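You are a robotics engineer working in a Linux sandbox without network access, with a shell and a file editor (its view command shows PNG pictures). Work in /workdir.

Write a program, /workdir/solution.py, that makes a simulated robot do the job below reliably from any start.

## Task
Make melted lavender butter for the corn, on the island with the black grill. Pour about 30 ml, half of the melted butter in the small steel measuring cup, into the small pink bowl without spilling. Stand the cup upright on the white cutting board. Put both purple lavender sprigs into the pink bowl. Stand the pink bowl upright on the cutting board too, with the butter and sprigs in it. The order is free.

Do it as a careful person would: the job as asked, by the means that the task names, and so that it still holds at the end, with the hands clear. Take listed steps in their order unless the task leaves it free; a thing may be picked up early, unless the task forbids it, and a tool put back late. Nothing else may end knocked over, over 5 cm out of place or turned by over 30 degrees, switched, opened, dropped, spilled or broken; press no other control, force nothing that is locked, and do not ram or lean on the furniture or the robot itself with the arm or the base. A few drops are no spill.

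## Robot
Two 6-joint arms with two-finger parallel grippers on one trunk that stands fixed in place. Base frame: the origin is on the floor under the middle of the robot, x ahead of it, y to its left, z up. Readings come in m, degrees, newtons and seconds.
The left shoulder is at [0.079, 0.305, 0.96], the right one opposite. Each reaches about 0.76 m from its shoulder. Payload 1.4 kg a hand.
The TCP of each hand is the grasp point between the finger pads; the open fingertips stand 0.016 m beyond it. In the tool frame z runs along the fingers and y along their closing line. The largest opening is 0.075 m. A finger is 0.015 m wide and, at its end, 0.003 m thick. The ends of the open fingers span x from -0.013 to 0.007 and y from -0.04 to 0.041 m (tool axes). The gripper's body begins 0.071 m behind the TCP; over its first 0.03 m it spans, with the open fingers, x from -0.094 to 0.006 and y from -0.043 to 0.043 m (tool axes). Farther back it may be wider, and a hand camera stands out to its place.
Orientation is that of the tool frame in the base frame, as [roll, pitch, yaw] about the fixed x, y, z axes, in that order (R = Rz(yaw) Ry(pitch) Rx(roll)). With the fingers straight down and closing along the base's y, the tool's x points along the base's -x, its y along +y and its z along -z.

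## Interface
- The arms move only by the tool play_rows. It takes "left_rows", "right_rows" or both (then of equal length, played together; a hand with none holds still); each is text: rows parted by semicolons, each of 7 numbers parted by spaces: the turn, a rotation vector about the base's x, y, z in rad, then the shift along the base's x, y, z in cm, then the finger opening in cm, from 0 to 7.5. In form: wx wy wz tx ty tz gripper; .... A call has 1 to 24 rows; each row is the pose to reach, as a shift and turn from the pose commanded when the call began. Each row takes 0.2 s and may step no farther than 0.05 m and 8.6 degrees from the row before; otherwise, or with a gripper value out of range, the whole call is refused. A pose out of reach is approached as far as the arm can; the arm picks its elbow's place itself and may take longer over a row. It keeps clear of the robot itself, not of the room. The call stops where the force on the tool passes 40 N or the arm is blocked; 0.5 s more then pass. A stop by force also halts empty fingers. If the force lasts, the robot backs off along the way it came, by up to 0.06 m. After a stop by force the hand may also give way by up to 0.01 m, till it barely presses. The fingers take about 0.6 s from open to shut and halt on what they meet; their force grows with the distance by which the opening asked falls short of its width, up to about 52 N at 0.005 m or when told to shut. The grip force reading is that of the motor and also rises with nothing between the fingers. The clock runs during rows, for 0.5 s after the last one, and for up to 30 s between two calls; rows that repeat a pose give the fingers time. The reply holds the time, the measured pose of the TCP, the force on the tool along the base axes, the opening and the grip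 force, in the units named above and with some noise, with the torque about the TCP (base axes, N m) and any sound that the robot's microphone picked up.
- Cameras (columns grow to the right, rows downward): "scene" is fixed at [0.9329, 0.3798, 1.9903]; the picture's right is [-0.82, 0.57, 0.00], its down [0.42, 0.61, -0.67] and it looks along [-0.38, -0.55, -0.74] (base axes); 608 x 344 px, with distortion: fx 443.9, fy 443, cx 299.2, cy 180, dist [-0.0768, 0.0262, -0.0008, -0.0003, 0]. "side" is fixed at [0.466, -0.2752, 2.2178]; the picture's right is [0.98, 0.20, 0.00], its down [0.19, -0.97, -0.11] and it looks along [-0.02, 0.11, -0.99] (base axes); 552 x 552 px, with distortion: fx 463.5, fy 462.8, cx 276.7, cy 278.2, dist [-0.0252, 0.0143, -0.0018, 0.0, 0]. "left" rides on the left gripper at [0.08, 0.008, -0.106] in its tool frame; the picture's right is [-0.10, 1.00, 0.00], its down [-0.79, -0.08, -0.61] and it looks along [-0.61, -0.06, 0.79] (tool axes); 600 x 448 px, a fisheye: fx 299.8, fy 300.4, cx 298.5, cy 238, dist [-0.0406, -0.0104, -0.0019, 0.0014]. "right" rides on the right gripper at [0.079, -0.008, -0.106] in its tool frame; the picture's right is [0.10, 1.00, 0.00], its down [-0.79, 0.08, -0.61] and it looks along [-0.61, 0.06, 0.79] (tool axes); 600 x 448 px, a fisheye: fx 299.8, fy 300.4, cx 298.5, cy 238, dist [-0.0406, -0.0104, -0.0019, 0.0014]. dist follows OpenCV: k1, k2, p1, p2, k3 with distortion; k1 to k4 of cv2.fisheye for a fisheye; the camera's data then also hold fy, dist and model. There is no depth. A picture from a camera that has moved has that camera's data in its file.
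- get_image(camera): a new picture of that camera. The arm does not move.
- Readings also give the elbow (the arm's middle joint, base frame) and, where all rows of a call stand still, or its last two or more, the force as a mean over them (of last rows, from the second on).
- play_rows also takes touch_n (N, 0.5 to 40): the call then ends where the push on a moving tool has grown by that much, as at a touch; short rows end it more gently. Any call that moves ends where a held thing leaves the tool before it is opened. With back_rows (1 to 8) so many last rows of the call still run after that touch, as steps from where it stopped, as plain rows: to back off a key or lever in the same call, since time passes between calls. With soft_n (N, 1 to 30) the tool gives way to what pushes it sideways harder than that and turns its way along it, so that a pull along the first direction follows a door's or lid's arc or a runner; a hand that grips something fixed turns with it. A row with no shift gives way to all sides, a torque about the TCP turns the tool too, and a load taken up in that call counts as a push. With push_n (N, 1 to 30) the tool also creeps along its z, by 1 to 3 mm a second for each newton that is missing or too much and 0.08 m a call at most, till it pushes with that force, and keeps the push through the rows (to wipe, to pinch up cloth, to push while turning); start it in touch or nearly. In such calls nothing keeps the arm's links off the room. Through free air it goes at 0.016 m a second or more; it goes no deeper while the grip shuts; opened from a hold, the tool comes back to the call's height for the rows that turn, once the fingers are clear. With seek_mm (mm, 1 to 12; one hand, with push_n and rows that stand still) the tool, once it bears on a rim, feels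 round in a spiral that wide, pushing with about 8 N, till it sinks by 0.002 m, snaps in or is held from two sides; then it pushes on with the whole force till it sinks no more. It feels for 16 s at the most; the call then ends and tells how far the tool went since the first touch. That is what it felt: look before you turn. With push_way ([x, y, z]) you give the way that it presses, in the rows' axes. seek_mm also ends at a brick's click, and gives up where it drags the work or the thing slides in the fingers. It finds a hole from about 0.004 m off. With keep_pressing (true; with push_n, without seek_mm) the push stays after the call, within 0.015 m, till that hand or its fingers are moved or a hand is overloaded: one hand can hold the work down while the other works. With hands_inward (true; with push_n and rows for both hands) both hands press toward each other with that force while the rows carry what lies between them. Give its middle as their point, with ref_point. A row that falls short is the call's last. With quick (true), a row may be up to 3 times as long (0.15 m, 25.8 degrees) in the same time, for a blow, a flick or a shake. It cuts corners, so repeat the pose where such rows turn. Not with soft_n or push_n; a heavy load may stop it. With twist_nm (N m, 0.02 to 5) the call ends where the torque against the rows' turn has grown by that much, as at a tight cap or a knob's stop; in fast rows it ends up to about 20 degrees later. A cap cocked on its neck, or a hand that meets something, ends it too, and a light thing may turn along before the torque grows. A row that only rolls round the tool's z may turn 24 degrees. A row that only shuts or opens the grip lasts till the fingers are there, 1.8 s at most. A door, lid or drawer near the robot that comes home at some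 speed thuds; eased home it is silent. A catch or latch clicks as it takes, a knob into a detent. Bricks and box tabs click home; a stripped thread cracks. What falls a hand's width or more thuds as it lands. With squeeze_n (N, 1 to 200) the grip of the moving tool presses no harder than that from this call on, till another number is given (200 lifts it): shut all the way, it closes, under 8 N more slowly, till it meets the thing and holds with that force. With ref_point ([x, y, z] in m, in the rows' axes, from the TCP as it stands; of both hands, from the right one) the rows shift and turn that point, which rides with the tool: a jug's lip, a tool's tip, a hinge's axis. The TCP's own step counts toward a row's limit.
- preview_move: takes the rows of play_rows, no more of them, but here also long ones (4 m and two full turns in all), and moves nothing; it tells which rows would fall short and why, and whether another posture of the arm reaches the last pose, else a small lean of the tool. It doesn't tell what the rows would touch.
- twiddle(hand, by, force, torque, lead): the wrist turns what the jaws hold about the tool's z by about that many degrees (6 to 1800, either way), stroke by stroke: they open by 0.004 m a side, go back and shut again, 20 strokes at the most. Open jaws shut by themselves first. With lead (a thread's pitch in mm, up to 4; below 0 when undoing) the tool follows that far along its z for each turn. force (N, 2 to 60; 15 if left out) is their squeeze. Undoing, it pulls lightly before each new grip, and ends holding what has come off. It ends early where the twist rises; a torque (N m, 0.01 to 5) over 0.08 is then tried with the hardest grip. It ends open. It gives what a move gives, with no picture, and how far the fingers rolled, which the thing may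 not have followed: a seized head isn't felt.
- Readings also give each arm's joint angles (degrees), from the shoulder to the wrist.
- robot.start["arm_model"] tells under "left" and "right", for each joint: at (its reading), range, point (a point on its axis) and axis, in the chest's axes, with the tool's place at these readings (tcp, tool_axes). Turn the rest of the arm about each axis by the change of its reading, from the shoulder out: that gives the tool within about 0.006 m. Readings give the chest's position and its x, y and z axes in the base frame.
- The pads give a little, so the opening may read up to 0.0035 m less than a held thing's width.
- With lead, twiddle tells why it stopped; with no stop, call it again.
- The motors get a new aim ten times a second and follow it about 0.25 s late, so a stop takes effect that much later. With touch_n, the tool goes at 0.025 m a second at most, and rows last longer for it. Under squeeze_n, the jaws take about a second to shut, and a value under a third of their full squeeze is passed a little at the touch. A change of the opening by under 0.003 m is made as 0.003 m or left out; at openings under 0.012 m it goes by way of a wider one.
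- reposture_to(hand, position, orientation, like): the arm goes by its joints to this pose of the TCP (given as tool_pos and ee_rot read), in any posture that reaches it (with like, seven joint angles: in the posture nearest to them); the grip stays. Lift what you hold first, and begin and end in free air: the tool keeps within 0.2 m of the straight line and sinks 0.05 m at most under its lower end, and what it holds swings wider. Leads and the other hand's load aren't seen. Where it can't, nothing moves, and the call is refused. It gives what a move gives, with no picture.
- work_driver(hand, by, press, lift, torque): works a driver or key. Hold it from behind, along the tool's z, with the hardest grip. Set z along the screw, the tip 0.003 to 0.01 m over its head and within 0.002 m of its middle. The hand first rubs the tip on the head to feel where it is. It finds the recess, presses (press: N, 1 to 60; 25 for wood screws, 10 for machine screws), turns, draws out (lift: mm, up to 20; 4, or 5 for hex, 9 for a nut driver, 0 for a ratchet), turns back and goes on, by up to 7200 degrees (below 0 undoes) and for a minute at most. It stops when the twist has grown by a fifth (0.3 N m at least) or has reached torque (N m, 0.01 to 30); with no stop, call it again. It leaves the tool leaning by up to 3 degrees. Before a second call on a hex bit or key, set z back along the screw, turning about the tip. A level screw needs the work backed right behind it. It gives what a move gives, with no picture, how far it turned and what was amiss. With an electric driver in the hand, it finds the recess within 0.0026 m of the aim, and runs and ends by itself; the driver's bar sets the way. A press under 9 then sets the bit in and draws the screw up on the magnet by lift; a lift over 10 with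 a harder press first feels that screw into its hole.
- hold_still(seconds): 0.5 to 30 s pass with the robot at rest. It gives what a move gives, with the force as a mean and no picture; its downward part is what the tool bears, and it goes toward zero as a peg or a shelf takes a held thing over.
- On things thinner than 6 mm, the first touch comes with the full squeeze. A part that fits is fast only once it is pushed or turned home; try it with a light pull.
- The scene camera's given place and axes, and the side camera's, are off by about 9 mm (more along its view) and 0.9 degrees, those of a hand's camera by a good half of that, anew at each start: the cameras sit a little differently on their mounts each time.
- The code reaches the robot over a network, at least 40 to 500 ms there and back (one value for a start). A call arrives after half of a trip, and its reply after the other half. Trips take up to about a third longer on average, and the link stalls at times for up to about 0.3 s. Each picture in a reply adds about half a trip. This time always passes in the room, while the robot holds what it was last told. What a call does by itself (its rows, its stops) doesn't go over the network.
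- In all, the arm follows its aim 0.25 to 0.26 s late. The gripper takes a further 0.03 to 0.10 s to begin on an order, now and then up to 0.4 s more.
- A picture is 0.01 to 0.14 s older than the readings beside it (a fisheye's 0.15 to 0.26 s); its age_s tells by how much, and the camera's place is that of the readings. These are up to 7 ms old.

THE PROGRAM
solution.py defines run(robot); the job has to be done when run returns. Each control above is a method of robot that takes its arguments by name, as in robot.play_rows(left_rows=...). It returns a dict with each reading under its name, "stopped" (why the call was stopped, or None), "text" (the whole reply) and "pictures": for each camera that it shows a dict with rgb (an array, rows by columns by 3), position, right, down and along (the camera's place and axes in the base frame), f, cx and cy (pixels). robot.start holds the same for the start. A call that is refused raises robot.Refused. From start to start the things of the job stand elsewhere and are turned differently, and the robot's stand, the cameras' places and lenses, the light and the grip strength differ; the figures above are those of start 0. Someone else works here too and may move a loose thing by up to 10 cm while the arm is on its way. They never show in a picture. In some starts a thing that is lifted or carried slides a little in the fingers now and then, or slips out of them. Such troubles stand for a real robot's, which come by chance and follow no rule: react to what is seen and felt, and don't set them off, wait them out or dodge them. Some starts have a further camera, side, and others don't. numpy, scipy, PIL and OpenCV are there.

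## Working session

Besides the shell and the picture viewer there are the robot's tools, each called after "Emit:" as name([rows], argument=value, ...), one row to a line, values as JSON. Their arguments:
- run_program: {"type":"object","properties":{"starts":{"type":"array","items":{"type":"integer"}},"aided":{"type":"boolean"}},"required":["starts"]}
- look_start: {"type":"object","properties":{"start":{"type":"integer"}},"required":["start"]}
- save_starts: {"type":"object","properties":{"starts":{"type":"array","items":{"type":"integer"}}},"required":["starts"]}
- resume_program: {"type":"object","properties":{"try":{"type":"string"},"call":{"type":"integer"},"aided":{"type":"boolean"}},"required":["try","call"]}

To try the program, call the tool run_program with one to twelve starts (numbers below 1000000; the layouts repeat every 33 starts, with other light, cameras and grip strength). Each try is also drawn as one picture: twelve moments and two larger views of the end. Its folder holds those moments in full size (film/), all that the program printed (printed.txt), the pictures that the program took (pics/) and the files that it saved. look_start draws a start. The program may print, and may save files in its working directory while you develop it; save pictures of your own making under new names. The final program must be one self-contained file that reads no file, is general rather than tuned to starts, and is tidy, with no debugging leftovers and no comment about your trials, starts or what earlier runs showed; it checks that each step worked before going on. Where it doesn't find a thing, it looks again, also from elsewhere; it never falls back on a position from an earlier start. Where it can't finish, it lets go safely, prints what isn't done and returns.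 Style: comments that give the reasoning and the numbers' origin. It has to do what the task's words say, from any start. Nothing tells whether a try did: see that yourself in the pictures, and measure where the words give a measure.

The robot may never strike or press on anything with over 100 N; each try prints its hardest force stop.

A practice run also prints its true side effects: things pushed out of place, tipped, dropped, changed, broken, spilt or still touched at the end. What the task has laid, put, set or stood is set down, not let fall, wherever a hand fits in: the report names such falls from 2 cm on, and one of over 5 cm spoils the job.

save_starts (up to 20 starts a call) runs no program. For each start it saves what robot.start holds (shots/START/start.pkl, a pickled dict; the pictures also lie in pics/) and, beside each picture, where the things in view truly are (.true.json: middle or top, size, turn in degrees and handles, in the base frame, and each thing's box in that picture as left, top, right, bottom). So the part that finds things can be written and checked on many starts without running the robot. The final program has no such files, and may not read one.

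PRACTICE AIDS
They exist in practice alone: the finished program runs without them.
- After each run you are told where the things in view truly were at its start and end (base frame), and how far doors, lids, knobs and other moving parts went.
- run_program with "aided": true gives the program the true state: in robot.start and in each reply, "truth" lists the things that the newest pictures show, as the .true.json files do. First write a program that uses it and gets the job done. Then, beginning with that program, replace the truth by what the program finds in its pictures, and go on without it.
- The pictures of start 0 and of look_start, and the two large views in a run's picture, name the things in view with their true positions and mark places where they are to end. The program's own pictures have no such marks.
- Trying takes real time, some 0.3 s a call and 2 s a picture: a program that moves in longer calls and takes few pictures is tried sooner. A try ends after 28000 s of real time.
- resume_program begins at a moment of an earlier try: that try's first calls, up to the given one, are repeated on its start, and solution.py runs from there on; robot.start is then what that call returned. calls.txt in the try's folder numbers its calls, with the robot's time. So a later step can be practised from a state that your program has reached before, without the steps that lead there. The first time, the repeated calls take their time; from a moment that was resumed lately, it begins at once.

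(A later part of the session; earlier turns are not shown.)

Emit:
run_program(starts=[231,232,233,234,235,236,237,238,239,240,241,242])

```text
start 231: the program ran to its end; ended at 448 s after 235 calls; force stops 0; side effects: none; picture: runs/031_start231/film.png
truly, at the start (base frame, m): measuring cup middle [0.478, -0.483, 0.946], turned -86.0 degrees; small bowl middle [0.484, -0.192, 0.957], turned 90.0 degrees; cutting board top [0.716, -0.402, 0.924], turned 90.0 degrees; lavender sprig middle [0.32, -0.194, 0.924], turned 44.0 degrees; pink bowl top [0.484, -0.192, 0.927], turned 90.0 degrees; lavender sprig middle [0.38, -0.239, 0.924], turned -85.0 degrees; teaspoon middle [0.325, -0.333, 0.928], turned -83.0 degrees; electric grill cord middle [0.449, 0.534, 0.93]; corn cob middle [0.428, 0.098, 1.077], turned -90.0 degrees; jar cap middle [0.525, -0.609, 1.032], turned 117.0 degrees; lavender jar middle [0.525, -0.609, 0.976], turned 117.0 degrees; dish towel middle [0.449, -0.704, 0.938], its own corners [[0.524, -0.667, 0.934], [0.523, -0.738, 0.927], [0.542, -0.737, 0.939], [0.554, -0.69, 0.926]], 20% lying open; corn cob middle [0.504, 0.126, 1.076], turned 90.0 degrees; chicken thigh middle [0.603, 0.218, 1.066]; grill plate middle [0.542, 0.128, 1.048], turned 90.0 degrees; electric grill plug middle [0.4, 0.733, 1.015], turned 0.0 degrees
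truly, at the end (base frame, m): measuring cup middle [0.623, -0.531, 0.95], turned -99.0 degrees; small bowl middle [0.65, -0.217, 0.961], turned 73.0 degrees; cutting board top [0.716, -0.402, 0.924], turned 90.0 degrees; lavender sprig middle [0.649, -0.219, 0.964], turned -18.0 degrees; pink bowl top [0.65, -0.217, 0.931], turned 73.0 degrees; lavender sprig middle [0.658, -0.223, 0.971], turned 100.0 degrees; cutting board middle [0.716, -0.402, 0.922], turned 89.0 degrees; electric grill cord middle [0.449, 0.534, 0.93]; chicken drumstick middle [0.579, 0.046, 1.066]; corn cob middle [0.428, 0.098, 1.077], turned -90.0 degrees; chicken thigh middle [0.652, 0.041, 1.065]; teaspoon middle [0.325, -0.333, 0.928], turned -83.0 degrees; corn cob middle [0.504, 0.126, 1.076], turned 90.0 degrees; chicken thigh middle [0.603, 0.218, 1.066]; grill plate middle [0.542, 0.128, 1.048], turned 90.0 degrees; jar cap middle [0.525, -0.609, 1.032], turned 117.0 degrees
Could not put the sprigs into the bowl yet: the fingers hold nothing.

start 232: the program ran to its end; ended at 436 s after 212 calls; force stops 0; side effects: none; picture: runs/031_start232/film.png
truly, at the start (base frame, m): measuring cup middle [0.453, -0.402, 0.946], turned -159.0 degrees; small bowl middle [0.484, -0.092, 0.957], turned 90.0 degrees; cutting board top [0.716, -0.302, 0.924], turned 90.0 degrees; lavender sprig middle [0.324, -0.119, 0.924], turned -18.0 degrees; pink bowl top [0.484, -0.092, 0.927], turned 90.0 degrees; lavender sprig middle [0.384, -0.088, 0.924], turned -80.0 degrees; dish towel middle [0.449, -0.604, 0.938], its own corners [[0.524, -0.567, 0.934], [0.523, -0.638, 0.927], [0.542, -0.637, 0.939], [0.554, -0.59, 0.926]], 20% lying open; teaspoon middle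 [0.325, -0.233, 0.928], turned -83.0 degrees; jar cap middle [0.525, -0.509, 1.032], turned 117.0 degrees; electric grill cord middle [0.449, 0.634, 0.93]; lavender jar middle [0.525, -0.509, 0.976], turned 117.0 degrees; corn cob middle [0.428, 0.198, 1.077], turned -90.0 degrees; corn cob middle [0.504, 0.226, 1.076], turned 90.0 degrees; grill plate middle [0.542, 0.228, 1.048], turned 90.0 degrees; chicken thigh middle [0.603, 0.318, 1.066]; electric grill plug middle [0.4, 0.833, 1.015], turned 0.0 degrees
truly, at the end (base frame, m): measuring cup middle [0.621, -0.405, 0.95], turned -165.0 degrees; small bowl middle [0.666, -0.231, 0.961], turned 44.0 degrees; cutting board top [0.716, -0.302, 0.924], turned 90.0 degrees; lavender sprig middle [0.671, -0.239, 0.965], turned -47.0 degrees; pink bowl top [0.666, -0.231, 0.931], turned 44.0 degrees; lavender sprig middle [0.654, -0.233, 0.966], turned 59.0 degrees; cutting board middle [0.716, -0.302, 0.922], turned 89.0 degrees; electric grill cord middle [0.449, 0.634, 0.93]; corn cob middle [0.428, 0.198, 1.077], turned -90.0 degrees; jar cap middle [0.525, -0.509, 1.032], turned 117.0 degrees; chicken thigh middle [0.652, 0.141, 1.065]; chicken drumstick middle [0.579, 0.146, 1.066]; lavender jar middle [0.525, -0.509, 0.976], turned 117.0 degrees; teaspoon middle [0.325, -0.233, 0.928], turned -83.0 degrees; corn cob middle [0.504, 0.226, 1.076], turned 90.0 degrees; grill plate middle [0.542, 0.228, 1.048], turned 90.0 degrees

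start 233: the program ran to its end; ended at 464 s after 252 calls; force stops 0; side effects: none; picture: runs/031_start233/film.png
truly, at the start (base frame, m): measuring cup middle [0.452, 0.531, 0.946], turned -3.0 degrees; small bowl middle [0.484, 0.708, 0.957], turned 90.0 degrees; cutting board top [0.716, 0.498, 0.924], turned 90.0 degrees; lavender sprig middle [0.328, 0.811, 0.924], turned -7.0 degrees; pink bowl top [0.484, 0.708, 0.927], turned 90.0 degrees; lavender sprig middle [0.347, 0.72, 0.924], turned 54.0 degrees; teaspoon middle [0.325, 0.567, 0.928], turned -83.0 degrees; jar cap middle [0.525, 0.291, 1.032], turned 117.0 degrees; lavender jar middle [0.525, 0.291, 0.976], turned 117.0 degrees; dish towel middle [0.449, 0.196, 0.938], its own corners [[0.524, 0.233, 0.934], [0.523, 0.162, 0.927], [0.542, 0.163, 0.939], [0.554, 0.21, 0.926]], 20% lying open
truly, at the end (base frame, m): measuring cup middle [0.696, 0.305, 0.95], turned -82.0 degrees; small bowl middle [0.651, 0.478, 0.961], turned 87.0 degrees; cutting board top [0.716, 0.498, 0.924], turned 90.0 degrees; lavender sprig middle [0.665, 0.47, 0.965], turned -5.0 degrees; pink bowl top [0.651, 0.478, 0.931], turned 87.0 degrees; lavender sprig middle [0.667, 0.487, 0.965], turned 3.0 degrees; jar cap middle [0.525, 0.291, 1.032], turned 117.0 degrees; cutting board middle [0.716, 0.498, 0.922], turned 89.0 degrees; lavender jar middle [0.525, 0.291, 0.976], turned 117.0 degrees; large mug middle [0.626, 0.14, 0.982], turned -54.0 degrees; dish towel middle [0.449, 0.196, 0.938], its own corners [[0.524, 0.233, 0.934], [0.523, 0.162, 0.927], [0.542, 0.163, 0.939], [0.554, 0.21, 0.926]], 20% lying open; teaspoon middle [0.325, 0.567, 0.928], turned -83.0 degrees; rubber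 spatula middle [1.021, 0.45, 0.924], turned -180.0 degrees; left island drawer middle [0.936, 0.39, 0.776], slid to 0.0 (shut 0.0, open 0.37)
truly, parts that move: left island drawer slides from 0 (shut) to 370 (open) mm: 0 at the start, 0 to 0 on the way, 0 at the end

start 234: the program ran to its end; ended at 384 s after 208 calls; force stops 0; side effects: none; picture: runs/031_start234/film.png
truly, at the start (base frame, m): measuring cup middle [0.465, -0.468, 0.946], turned -10.0 degrees; small bowl middle [0.484, -0.242, 0.957], turned 90.0 degrees; cutting board top [0.716, -0.452, 0.924], turned 90.0 degrees; lavender sprig middle [0.328, -0.172, 0.924], turned 12.0 degrees; pink bowl top [0.484, -0.242, 0.927], turned 90.0 degrees; lavender sprig middle [0.38, -0.265, 0.924], turned 81.0 degrees; teaspoon middle [0.325, -0.383, 0.928], turned -83.0 degrees; electric grill cord middle [0.449, 0.484, 0.93]; corn cob middle [0.428, 0.048, 1.077], turned -90.0 degrees; corn cob middle [0.504, 0.076, 1.076], turned 90.0 degrees; grill plate middle [0.542, 0.078, 1.048], turned 90.0 degrees; chicken thigh middle [0.603, 0.168, 1.066]; electric grill middle [0.542, 0.078, 0.98], turned 90.0 degrees; jar cap middle [0.525, -0.659, 1.032], turned 117.0 degrees; lavender jar middle [0.525, -0.659, 0.976], turned 117.0 degrees; dish towel middle [0.449, -0.754, 0.938], its own corners [[0.524, -0.717, 0.934], [0.523, -0.788, 0.927], [0.542, -0.787, 0.939], [0.554, -0.74, 0.926]], 20% lying open
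truly, at the end (base frame, m): measuring cup middle [0.656, -0.519, 0.95], turned -55.0 degrees; small bowl middle [0.665, -0.302, 0.961], turned 56.0 degrees; cutting board top [0.716, -0.452, 0.924], turned 90.0 degrees; lavender sprig middle [0.662, -0.303, 0.964], turned -63.0 degrees; pink bowl top [0.665, -0.302, 0.931], turned 56.0 degrees; lavender sprig middle [0.673, -0.304, 0.965], turned 117.0 degrees; electric grill cord middle [0.449, 0.484, 0.93]; corn cob middle [0.428, 0.048, 1.077], turned -90.0 degrees; cutting board middle [0.716, -0.452, 0.922], turned 89.0 degrees; chicken drumstick middle [0.579, -0.004, 1.066]; chicken thigh middle [0.652, -0.009, 1.065]; corn cob middle [0.504, 0.076, 1.076], turned 90.0 degrees; grill plate middle [0.542, 0.078, 1.048], turned 90.0 degrees; chicken thigh middle [0.603, 0.168, 1.066]; teaspoon middle [0.325, -0.383, 0.928], turned -83.0 degrees; electric grill middle [0.542, 0.078, 0.98], turned 90.0 degrees

start 235: the program ran to its end; ended at 541 s after 288 calls; force stops 0; side effects: lavender sprig was dropped, not set down; lavender sprig was let fall 6 cm into its place; picture: runs/031_start235/film.png
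truly, at the start (base frame, m): measuring cup middle [0.446, -0.481, 0.946], turned 92.0 degrees; small bowl middle [0.484, -0.292, 0.957], turned 90.0 degrees; cutting board top [0.716, -0.502, 0.924], turned 90.0 degrees; lavender sprig middle [0.326, -0.181, 0.924], turned -7.0 degrees; pink bowl top [0.484, -0.292, 0.927], turned 90.0 degrees; lavender sprig middle [0.34, -0.231, 0.924], turned -2.0 degrees; teaspoon middle [0.325, -0.433, 0.928], turned -83.0 degrees; electric grill cord middle [0.449, 0.434, 0.93]; corn cob middle [0.428, -0.002, 1.077], turned -90.0 degrees; electric grill plug middle [0.4, 0.633, 1.015], turned 0.0 degrees; corn cob middle [0.504, 0.026, 1.076], turned 90.0 degrees; chicken thigh middle [0.603, 0.118, 1.066]; grill plate middle [0.542, 0.028, 1.048], turned 90.0 degrees; tongs middle [0.647, 0.335, 0.935], turned -170.0 degrees; electric grill middle [0.542, 0.028, 0.98], turned 90.0 degrees; jar cap middle [0.525, -0.709, 1.032], turned 117.0 degrees
truly, at the end (base frame, m): measuring cup middle [0.631, -0.557, 0.95], turned 109.0 degrees; small bowl middle [0.67, -0.357, 0.961], turned 12.0 degrees; cutting board top [0.716, -0.502, 0.924], turned 90.0 degrees; lavender sprig middle [0.683, -0.363, 0.966], turned -132.0 degrees; pink bowl top [0.67, -0.357, 0.931], turned 12.0 degrees; lavender sprig middle [0.676, -0.341, 0.964], turned -110.0 degrees; electric grill cord middle [0.449, 0.434, 0.93]; cutting board middle [0.716, -0.502, 0.922], turned 89.0 degrees; jar cap middle [0.525, -0.709, 1.032], turned 117.0 degrees; corn cob middle [0.428, -0.002, 1.077], turned -90.0 degrees; lavender jar middle [0.525, -0.709, 0.976], turned 117.0 degrees; electric grill plug middle [0.4, 0.633, 1.015], turned 0.0 degrees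; corn cob middle [0.504, 0.026, 1.076], turned 90.0 degrees; chicken thigh middle [0.603, 0.118, 1.066]; teaspoon middle [0.325, -0.433, 0.928], turned -83.0 degrees; grill plate middle [0.542, 0.028, 1.048], turned 90.0 degrees
Could not put the sprigs into the bowl yet: the arm was stopped: stopped in row 8 (right hand): the held thing left the tool; the commanded pose is now the measured one.

start 236: the program ran to its end; ended at 425 s after 226 calls; force stops 0; side effects: none; picture: runs/031_start236/film.png
truly, at the start (base frame, m): measuring cup middle [0.505, -0.408, 0.946], turned -83.0 degrees; small bowl middle [0.483, -0.231, 0.957], turned -94.0 degrees; cutting board top [0.716, -0.402, 0.924], turned 90.0 degrees; lavender sprig middle [0.334, -0.077, 0.924], turned 2.0 degrees; pink bowl top [0.483, -0.231, 0.927], turned -94.0 degrees; lavender sprig middle [0.373, -0.19, 0.924], turned 97.0 degrees; teaspoon middle [0.325, -0.333, 0.928], turned -83.0 degrees; electric grill cord middle [0.449, 0.534, 0.93]; corn cob middle [0.428, 0.098, 1.077], turned -90.0 degrees; jar cap middle [0.525, -0.609, 1.032], turned 117.0 degrees; lavender jar middle [0.525, -0.609, 0.976], turned 117.0 degrees; dish towel middle [0.449, -0.704, 0.938], its own corners [[0.524, -0.667, 0.934], [0.523, -0.738, 0.927], [0.542, -0.737, 0.939], [0.554, -0.69, 0.926]], 20% lying open; corn cob middle [0.504, 0.126, 1.076], turned 90.0 degrees; chicken thigh middle [0.603, 0.218, 1.066]; grill plate middle [0.542, 0.128, 1.048], turned 90.0 degrees; electric grill plug middle [0.4, 0.733, 1.015], turned 0.0 degrees
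truly, at the end (base frame, m): measuring cup middle [0.693, -0.222, 0.95], turned -2.0 degrees; small bowl middle [0.655, -0.375, 0.961], turned -106.0 degrees; cutting board top [0.716, -0.402, 0.924], turned 90.0 degrees; lavender sprig middle [0.672, -0.376, 0.967], turned 141.0 degrees; pink bowl top [0.655, -0.375, 0.931], turned -106.0 degrees; lavender sprig middle [0.662, -0.38, 0.965], turned -39.0 degrees; electric grill cord middle [0.449, 0.534, 0.93]; cutting board middle [0.716, -0.402, 0.922], turned 89.0 degrees; jar cap middle [0.525, -0.609, 1.032], turned 117.0 degrees; corn cob middle [0.428, 0.098, 1.077], turned -90.0 degrees; lavender jar middle [0.525, -0.609, 0.976], turned 117.0 degrees; corn cob middle [0.504, 0.126, 1.076], turned 90.0 degrees; chicken thigh middle [0.603, 0.218, 1.066]; grill plate middle [0.542, 0.128, 1.048], turned 90.0 degrees; teaspoon middle [0.325, -0.333, 0.928], turned -83.0 degrees; electric grill plug middle [0.4, 0.733, 1.015], turned 0.0 degrees

start 237: the program ran to its end; ended at 447 s after 245 calls; force stops 0; side effects: none; picture: runs/031_start237/film.png
truly, at the start (base frame, m): measuring cup middle [0.418, 0.516, 0.946], turned 77.0 degrees; small bowl middle [0.484, 0.708, 0.957], turned 90.0 degrees; cutting board top [0.716, 0.498, 0.924], turned 90.0 degrees; lavender sprig middle [0.345, 0.81, 0.924], turned 176.0 degrees; pink bowl top [0.484, 0.708, 0.927], turned 90.0 degrees; lavender sprig middle [0.338, 0.735, 0.924], turned -40.0 degrees; teaspoon middle [0.325, 0.567, 0.928], turned -83.0 degrees; jar cap middle [0.525, 0.291, 1.032], turned 117.0 degrees; lavender jar middle [0.525, 0.291, 0.976], turned 117.0 degrees; dish towel middle [0.449, 0.196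, 0.938], its own corners [[0.524, 0.233, 0.934], [0.523, 0.162, 0.927], [0.542, 0.163, 0.939], [0.554, 0.21, 0.926]], 20% lying open
truly, at the end (base frame, m): measuring cup middle [0.673, 0.603, 0.95], turned 62.0 degrees; small bowl middle [0.671, 0.443, 0.961], turned 42.0 degrees; cutting board top [0.716, 0.498, 0.924], turned 90.0 degrees; lavender sprig middle [0.668, 0.43, 0.968], turned 119.0 degrees; pink bowl top [0.671, 0.443, 0.931], turned 42.0 degrees; lavender sprig middle [0.687, 0.441, 0.965], turned 170.0 degrees; jar cap middle [0.525, 0.291, 1.032], turned 117.0 degrees; cutting board middle [0.716, 0.498, 0.922], turned 89.0 degrees; lavender jar middle [0.525, 0.291, 0.976], turned 117.0 degrees; large mug middle [0.626, 0.14, 0.982], turned -54.0 degrees; teaspoon middle [0.325, 0.567, 0.928], turned -83.0 degrees; dish towel middle [0.449, 0.196, 0.938], its own corners [[0.524, 0.233, 0.934], [0.523, 0.162, 0.927], [0.542, 0.163, 0.939], [0.554, 0.21, 0.926]], 20% lying open
truly, parts that move: left island drawer slides from 0 (shut) to 370 (open) mm: 0 at the start, 0 to 0 on the way, 0 at the end

start 238: the program ran to its end; ended at 658 s after 331 calls; force stops 0; side effects: none; picture: runs/031_start238/film.png
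truly, at the start (base frame, m): measuring cup middle [0.468, 0.447, 0.946], turned 163.0 degrees; small bowl middle [0.472, 0.735, 0.957], turned -87.0 degrees; cutting board top [0.716, 0.498, 0.924], turned 90.0 degrees; lavender sprig middle [0.327, 0.795, 0.924], turned -180.0 degrees; pink bowl top [0.472, 0.735, 0.927], turned -87.0 degrees; lavender sprig middle [0.316, 0.715, 0.924], turned 84.0 degrees; teaspoon middle [0.325, 0.567, 0.928], turned -83.0 degrees; jar cap middle [0.525, 0.291, 1.032], turned 117.0 degrees; lavender jar middle [0.525, 0.291, 0.976], turned 117.0 degrees; dish towel middle [0.449, 0.196, 0.938], its own corners [[0.524, 0.233, 0.934], [0.523, 0.162, 0.927], [0.542, 0.163, 0.939], [0.554, 0.21, 0.926]], 20% lying open
truly, at the end (base frame, m): measuring cup middle [0.633, 0.386, 0.95], turned 135.0 degrees; small bowl middle [0.667, 0.494, 0.961], turned -86.0 degrees; cutting board top [0.716, 0.498, 0.924], turned 90.0 degrees; lavender sprig middle [0.677, 0.503, 0.974], turned 178.0 degrees; pink bowl top [0.667, 0.494, 0.931], turned -86.0 degrees; lavender sprig middle [0.667, 0.494, 0.964], turned 35.0 degrees; cutting board middle [0.716, 0.498, 0.922], turned 89.0 degrees; jar cap middle [0.525, 0.291, 1.032], turned 117.0 degrees; lavender jar middle [0.525, 0.291, 0.976], turned 117.0 degrees; teaspoon middle [0.325, 0.567, 0.928], turned -83.0 degrees; large mug middle [0.626, 0.14, 0.982], turned -54.0 degrees; rubber spatula middle [1.021, 0.45, 0.924], turned -180.0 degrees; dish towel middle [0.449, 0.196, 0.938], its own corners [[0.524, 0.233, 0.934], [0.523, 0.162, 0.927], [0.542, 0.163, 0.939], [0.554, 0.21, 0.926]], 20% lying open; left island drawer middle [0.936, 0.39, 0.776], slid to 0.0 (shut 0.0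, open 0.37); chicken thigh middle [0.652, 0.941, 1.065]; chicken drumstick middle [0.579, 0.946, 1.066]
truly, parts that move: left island drawer slides from 0 (shut) to 370 (open) mm: 0 at the start, 0 to 0 on the way, 0 at the end
Could not put the sprigs into the bowl yet: the hand does not get at the sprig.
Could not put the sprigs into the bowl yet: the hand does not get at the sprig.

start 239: the program ran to its end; ended at 521 s after 255 calls; force stops 0; side effects: none; picture: runs/031_start239/film.png
truly, at the start (base frame, m): measuring cup middle [0.449, -0.372, 0.946], turned -51.0 degrees; small bowl middle [0.484, -0.192, 0.957], turned 90.0 degrees; cutting board top [0.716, -0.402, 0.924], turned 90.0 degrees; lavender sprig middle [0.346, -0.094, 0.924], turned -1.0 degrees; pink bowl top [0.484, -0.192, 0.927], turned 90.0 degrees; lavender sprig middle [0.347, -0.164, 0.924], turned -135.0 degrees; teaspoon middle [0.325, -0.333, 0.928], turned -83.0 degrees; electric grill cord middle [0.449, 0.534, 0.93]; corn cob middle [0.428, 0.098, 1.077], turned -90.0 degrees; jar cap middle [0.525, -0.609, 1.032], turned 117.0 degrees; lavender jar middle [0.525, -0.609, 0.976], turned 117.0 degrees; dish towel middle [0.449, -0.704, 0.938], its own corners [[0.524, -0.667, 0.934], [0.523, -0.738, 0.927], [0.542, -0.737, 0.939], [0.554, -0.69, 0.926]], 20% lying open; corn cob middle [0.504, 0.126, 1.076], turned 90.0 degrees; chicken thigh middle [0.603, 0.218, 1.066]; grill plate middle [0.542, 0.128, 1.048], turned 90.0 degrees; electric grill plug middle [0.4, 0.733, 1.015], turned 0.0 degrees
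truly, at the end (base frame, m): measuring cup middle [0.684, -0.457, 0.95], turned -33.0 degrees; small bowl middle [0.648, -0.22, 0.961], turned 44.0 degrees; cutting board top [0.716, -0.402, 0.924], turned 90.0 degrees; lavender sprig middle [0.648, -0.219, 0.963], turned -83.0 degrees; pink bowl top [0.648, -0.22, 0.931], turned 44.0 degrees; lavender sprig middle [0.655, -0.231, 0.963], turned 85.0 degrees; electric grill cord middle [0.449, 0.534, 0.93]; chicken drumstick middle [0.579, 0.046, 1.066]; chicken thigh middle [0.652, 0.041, 1.065]; cutting board middle [0.716, -0.402, 0.922], turned 89.0 degrees; corn cob middle [0.428, 0.098, 1.077], turned -90.0 degrees; teaspoon middle [0.325, -0.333, 0.928], turned -83.0 degrees; corn cob middle [0.504, 0.126, 1.076], turned 90.0 degrees; chicken thigh middle [0.603, 0.218, 1.066]; grill plate middle [0.542, 0.128, 1.048], turned 90.0 degrees; electric grill plug middle [0.4, 0.733, 1.015], turned 0.0 degrees
Could not put the sprigs into the bowl yet: the arm was stopped: stopped in row 9 (right hand): the held thing left the tool; the commanded pose is now the measured one.

start 240: the program ran to its end; ended at 427 s after 228 calls; force stops 0; side effects: none; picture: runs/031_start240/film.png
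truly, at the start (base frame, m): measuring cup middle [0.516, -0.175, 0.946], turned -164.0 degrees; small bowl middle [0.534, 0.034, 0.957], turned -96.0 degrees; cutting board top [0.766, -0.152, 0.924], turned 90.0 degrees; lavender sprig middle [0.377, 0.145, 0.924], turned -180.0 degrees; pink bowl top [0.534, 0.034, 0.927], turned -96.0 degrees; lavender sprig middle [0.37, 0.066, 0.924], turned 73.0 degrees; corn cob middle [0.478, 0.348, 1.077], turned -90.0 degrees; corn cob middle [0.554, 0.376, 1.076], turned 90.0 degrees; dish towel middle [0.499, -0.454, 0.938], its own corners [[0.574, -0.417, 0.934], [0.573, -0.488, 0.927], [0.592, -0.487, 0.939], [0.604, -0.44, 0.926]], 20% lying open; grill plate middle [0.592, 0.378, 1.048], turned 90.0 degrees; electric grill middle [0.592, 0.378, 0.98], turned 90.0 degrees; chicken drumstick middle [0.629, 0.296, 1.066]; jar cap middle [0.575, -0.359, 1.032], turned 117.0 degrees; lavender jar middle [0.575, -0.359, 0.976], turned 117.0 degrees; teaspoon middle [0.375, -0.083, 0.928], turned -83.0 degrees; chicken thigh middle [0.653, 0.468, 1.066]
truly, at the end (base frame, m): measuring cup middle [0.657, -0.274, 0.95], turned 149.0 degrees; small bowl middle [0.71, -0.151, 0.961], turned -83.0 degrees; cutting board top [0.766, -0.152, 0.924], turned 90.0 degrees; lavender sprig middle [0.719, -0.147, 0.965], turned -165.0 degrees; pink bowl top [0.71, -0.151, 0.931], turned -83.0 degrees; lavender sprig middle [0.715, -0.16, 0.964], turned 10.0 degrees; cutting board middle [0.766, -0.152, 0.922], turned 89.0 degrees; jar cap middle [0.575, -0.359, 1.032], turned 117.0 degrees; lavender jar middle [0.575, -0.359, 0.976], turned 117.0 degrees; teaspoon middle [0.375, -0.083, 0.928], turned -83.0 degrees; dish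 towel middle [0.499, -0.454, 0.938], its own corners [[0.574, -0.417, 0.934], [0.573, -0.488, 0.927], [0.592, -0.487, 0.939], [0.604, -0.44, 0.926]], 20% lying open; chicken drumstick middle [0.629, 0.296, 1.066]; chicken thigh middle [0.702, 0.291, 1.065]; large mug middle [0.676, -0.51, 0.982], turned -54.0 degrees; corn cob middle [0.478, 0.348, 1.077], turned -90.0 degrees

start 241: the program ran to its end; ended at 464 s after 236 calls; force stops 0; side effects: none; picture: runs/031_start241/film.png
truly, at the start (base frame, m): measuring cup middle [0.482, 0.529, 0.946], turned 66.0 degrees; small bowl middle [0.484, 0.708, 0.957], turned 90.0 degrees; cutting board top [0.716, 0.498, 0.924], turned 90.0 degrees; lavender sprig middle [0.327, 0.795, 0.924], turned -180.0 degrees; pink bowl top [0.484, 0.708, 0.927], turned 90.0 degrees; lavender sprig middle [0.341, 0.714, 0.924], turned 115.0 degrees; teaspoon middle [0.325, 0.567, 0.928], turned -83.0 degrees; jar cap middle [0.525, 0.291, 1.032], turned 117.0 degrees; lavender jar middle [0.525, 0.291, 0.976], turned 117.0 degrees; dish towel middle [0.449, 0.196, 0.938], its own corners [[0.524, 0.233, 0.934], [0.523, 0.162, 0.927], [0.542, 0.163, 0.939], [0.554, 0.21, 0.926]], 20% lying open
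truly, at the end (base frame, m): measuring cup middle [0.683, 0.574, 0.95], turned 24.0 degrees; small bowl middle [0.661, 0.444, 0.961], turned 57.0 degrees; cutting board top [0.716, 0.498, 0.924], turned 90.0 degrees; lavender sprig middle [0.669, 0.435, 0.965], turned 166.0 degrees; pink bowl top [0.661, 0.444, 0.931], turned 57.0 degrees; lavender sprig middle [0.662, 0.447, 0.962], turned -20.0 degrees; cutting board middle [0.716, 0.498, 0.922], turned 89.0 degrees; jar cap middle [0.525, 0.291, 1.032], turned 117.0 degrees; lavender jar middle [0.525, 0.291, 0.976], turned 117.0 degrees; teaspoon middle [0.325, 0.567, 0.928], turned -83.0 degrees; dish towel middle [0.449, 0.196, 0.938], its own corners [[0.524, 0.233, 0.934], [0.523, 0.162, 0.927], [0.542, 0.163, 0.939], [0.554, 0.21, 0.926]], 20% lying open; large mug middle [0.626, 0.14, 0.982], turned -54.0 degrees; chicken drumstick middle [0.579, 0.946, 1.066]
truly, parts that move: left island drawer slides from 0 (shut) to 370 (open) mm: 0 at the start, 0 to 0 on the way, 0 at the end

start 242: the program ran to its end; ended at 521 s after 263 calls; force stops 0; side effects: none; picture: runs/031_start242/film.png
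truly, at the start (base frame, m): measuring cup middle [0.474, -0.272, 0.946], turned -104.0 degrees; small bowl middle [0.482, -0.064, 0.957], turned -90.0 degrees; cutting board top [0.716, -0.302, 0.924], turned 90.0 degrees; lavender sprig middle [0.328, -0.052, 0.924], turned 55.0 degrees; pink bowl top [0.482, -0.064, 0.927], turned -90.0 degrees; lavender sprig middle [0.393, -0.162, 0.924], turned -91.0 degrees; dish towel middle [0.449, -0.604, 0.938], its own corners [[0.524, -0.567, 0.934], [0.523, -0.638, 0.927], [0.542, -0.637, 0.939], [0.554, -0.59, 0.926]], 20% lying open; teaspoon middle [0.325, -0.233, 0.928], turned -83.0 degrees; jar cap middle [0.525, -0.509, 1.032], turned 117.0 degrees; electric grill cord middle [0.449, 0.634, 0.93]; lavender jar middle [0.525, -0.509, 0.976], turned 117.0 degrees; corn cob middle [0.428, 0.198, 1.077], turned -90.0 degrees; corn cob middle [0.504, 0.226, 1.076], turned 90.0 degrees; grill plate middle [0.542, 0.228, 1.048], turned 90.0 degrees; chicken thigh middle [0.603, 0.318, 1.066]; electric grill plug middle [0.4, 0.833, 1.015], turned 0.0 degrees
truly, at the end (base frame, m): measuring cup middle [0.625, -0.191, 0.95], turned -159.0 degrees; small bowl middle [0.666, -0.331, 0.961], turned -127.0 degrees; cutting board top [0.716, -0.302, 0.924], turned 90.0 degrees; lavender sprig middle [0.669, -0.339, 0.964], turned -75.0 degrees; pink bowl top [0.666, -0.331, 0.931], turned -127.0 degrees; lavender sprig middle [0.658, -0.333, 0.965], turned 75.0 degrees; jar cap middle [0.525, -0.509, 1.032], turned 117.0 degrees; cutting board middle [0.716, -0.302, 0.922], turned 89.0 degrees; lavender jar middle [0.525, -0.509, 0.976], turned 117.0 degrees; electric grill cord middle [0.449, 0.634, 0.93]; large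 mug middle [0.626, -0.66, 0.982], turned -54.0 degrees; corn cob middle [0.428, 0.198, 1.077], turned -90.0 degrees; dish towel middle [0.449, -0.604, 0.938], its own corners [[0.524, -0.567, 0.934], [0.523, -0.638, 0.927], [0.542, -0.637, 0.939], [0.554, -0.59, 0.926]], 20% lying open; corn cob middle [0.504, 0.226, 1.076], turned 90.0 degrees; grill plate middle [0.542, 0.228, 1.048], turned 90.0 degrees; chicken thigh middle [0.603, 0.318, 1.066]
Could not pour the butter yet: a pose was out of the arm's reach.
Could not put the sprigs into the bowl yet: the fingers hold nothing.
```

```bash
cd /workdir; ls runs | tail -15; wc -l src/*.py solution.py; cat runs/031_start235/log.txt | cut -c1-200 | tail -80
```

```text
028_start228
029_start228
030_start228
031_start231
031_start232
031_start233
031_start234
031_start235
031_start236
031_start237
031_start238
031_start239
031_start240
031_start241
031_start242
   211 src/p1_geometry.py
    89 src/p2_world.py
   231 src/p3_arm.py
   158 src/p4a_view.py
   339 src/p4b_find.py
   137 src/p4c_eye.py
   246 src/p5_plans.py
   771 src/p6_job.py
  2196 solution.py
  4378 total
[37s cpu 18 v7] calib True [-0.0487 -0.1678  0.4435  2.6356 -1.5708  1.4654] [ 0.001   0.0036 -0.0068 -0.2685  0.2421 -0.2587] True 14
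[75s cpu 49 v11] world [ 0.708  -0.4963  0.    ] [0.522  0.0357 4.    ] [array([ 0.524 , -0.7123,  0.04  ,  1.05  ]), array([ 0.612 , -0.8483,  0.065 ,  1.05  ])] {'bowl': (array([ 0.475 , -0.2875,  0
[75s cpu 49 v11] STEP pour
[112s cpu 51 v12] hover cup [-0.0013 -0.0014  0.0005] 0.0
[116s cpu 52 v13] low look cup False [0. 0. 0.] 0.0
[124s cpu 54 v14] hover cup [0.0011 0.0003 0.0007] 0.0
[127s cpu 55 v15] low look cup False [0. 0. 0.] 0.0
[132s cpu 56 v16] hover cup [0.0003 0.0008 0.0001] 0.0
[136s cpu 57 v17] low look cup False [0. 0. 0.] 0.0
[136s cpu 57 v17] grasp 120.0 0.0093
[143s cpu 57 v17] at grasp [ 0.0014  0.0002 -0.0009]
[144s cpu 57 v17] width 0.0067
[149s cpu 57 v17] lifted [-0.0058  0.0021  1.      0.0004  0.0005  0.031 ] 0.0065
[151s cpu 57 v17] pour 0.0121 -75 60
[158s cpu 58 v18] aim [-0.0002  0.0009  0.0013]
[166s cpu 59 v19] meter 41.7 41.0 pool 0.0 poured 0.016 e -0.6144 [-0.0004 -0.0005 -0.0001] 0.0065
[172s cpu 59 v20] meter 44.2 44.6 pool 0.0 poured 0.0477 e -1.2929 [-0.0004 -0.0003 -0.0002] 0.0065
[177s cpu 60 v21] pool 64 [ 0.0154 -0.0052 -0.0009] 0.0006
[177s cpu 60 v21] meter 46.7 47.0 pool 1.8332 poured 1.0672 e -1.0263 [-0.0007 -0.0005 -0.0004] 0.0065
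[182s cpu 60 v22] pool 56 [ 0.0288 -0.0017  0.0001] 0.0003
[182s cpu 60 v22] meter 49.2 48.8 pool 8.6701 poured 8.2617 e 0.846 [-0.0004  0.     -0.0003] 0.0065
[188s cpu 60 v23] pool 54 [ 0.0317 -0.0013 -0.    ] 0.0003
[188s cpu 60 v23] meter 51.7 51.7 pool 13.7298 poured 13.7897 e 0.8408 [-0.0006 -0.0006  0.0002] 0.0065
[193s cpu 61 v24] pool 45 [ 0.032  -0.0013  0.    ] 0.0002
[193s cpu 61 v24] meter 54.2 54.1 pool 14.6188 poured 18.4836 e 0.5729 [-0.0011 -0.0001 -0.0006] 0.0065
[198s cpu 61 v25] pool 39 [ 0.0348 -0.0008  0.0002] 0.0003
[198s cpu 61 v25] meter 56.7 56.3 pool 25.269 poured 23.667 e 0.7679 [-0.0009 -0.0001 -0.0002] 0.0063
[204s cpu 62 v26] pool 38 [ 0.0359 -0.0008 -0.    ] 0.0002
[204s cpu 62 v26] meter 59.2 59.2 pool 29.2147 poured 28.1623 e 0.8671 [-0.0007 -0.0002 -0.0003] 0.0063
[209s cpu 62 v27] pool 34 [ 0.0366 -0.0009  0.    ] 0.0001
[209s cpu 62 v27] meter 59.8 59.9 pool 31.5586 poured 29.4753 e 1.0514 [-0.001  -0.0004 -0.0003] 0.0063
[215s cpu 62 v27] place cup 0.016 [ 0.633  -0.5863] 0.075
[229s cpu 66 v27] stood [ 0.0136  0.0179  0.9997 -0.0046 -0.0029  0.0064] 0.0061
[241s cpu 67 v29] pool 72 [ 0.0396 -0.0002  0.0001] 0.0003
[241s cpu 67 v29] poured 29.4753 43.7786
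[241s cpu 67 v29] STEP move_sprig
[246s cpu 68 v30] hover sprig [-0.0001  0.0031  0.    ] 0.0 0.0249 along skew pitch lean [ 7.  0. 20. -0.] None
[250s cpu 69 v31] low look sprig True [0.0001 0.0004 0.    ] 0.0
[256s cpu 69 v31] pressed [0.0003 0.0001 0.0007]
[260s cpu 69 v31] width 0.0063
[265s cpu 69 v31] TROUBLE the arm was stopped: stopped in row 8 (right hand): the held thing left the tool; the commanded pose is now the measured one
[267s cpu 69 v31] STEP move_sprig
[271s cpu 70 v32] not seen from hover
[317s cpu 84 v39] hover sprig [-0.0182  0.049   0.    ] 4.0 -0.0199 along skew pitch lean [ 7.  0. 10. -0.] None
[327s cpu 88 v40] hover sprig [-0.0044  0.0001  0.    ] 0.0 0.0119 along skew pitch lean [ -5. -15. -20.   8.] None
[333s cpu 90 v41] low look sprig True [ 0.0513 -0.0234  0.    ] 4.0
[346s cpu 93 v42] hover sprig [0.0011 0.0002 0.    ] 0.0 0.0137 along skew pitch lean [ 7.  0. 20. -8.] None
[351s cpu 94 v43] low look sprig True [ 0.0013 -0.0005  0.    ] 0.0
[357s cpu 94 v43] pressed [ 0.0001 -0.0012  0.003 ]
[362s cpu 94 v43] width 0.0055
[368s cpu 95 v44] hover bowl [-0.0002 -0.0041 -0.0006] 0.0
[372s cpu 95 v45] low look bowl True [-0.0001  0.0017  0.0014] 0.0
[372s cpu 95 v45] release 0.018 0.0055
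[382s cpu 96 v46] lines [0.9929 0.5941]
[382s cpu 96 v46] STEP move_sprig
[479s cpu 110 v59] lines [0.9926 0.9298]
[479s cpu 110 v59] STEP move_bowl
[486s cpu 111 v60] hover bowl [-0.0009  0.0012  0.0015] 0.0
[489s cpu 111 v61] low look bowl True [-0.0003 -0.0006  0.0016] 0.0
[489s cpu 111 v61] grasp -90.0 0.0148
[493s cpu 111 v61] at grasp [ 0.0002 -0.     -0.0002]
[495s cpu 111 v61] width 0.0067
[499s cpu 111 v61] lifted [-0.0083 -0.0012  1.      0.0024 -0.0009  0.03  ] 0.0067
[499s cpu 111 v61] place bowl 0.022 [ 0.648  -0.3463] 0.09
[514s cpu 111 v61] stood [-0.0061 -0.0152  0.9999  0.0017  0.0023 -0.0016] 0.0067
[521s cpu 112 v62] STEP inspect
[541s cpu 116 v67] lines [1.     0.7872]
[541s cpu 116 v67] inspect [ 0.712  -0.4963  0.    ] {'cup': (array([ 0.6362, -0.5875,  0.9265]), 0.074), 'bowl': (array([ 0.6615, -0.3483,  0.9255]), 0.099)}
```

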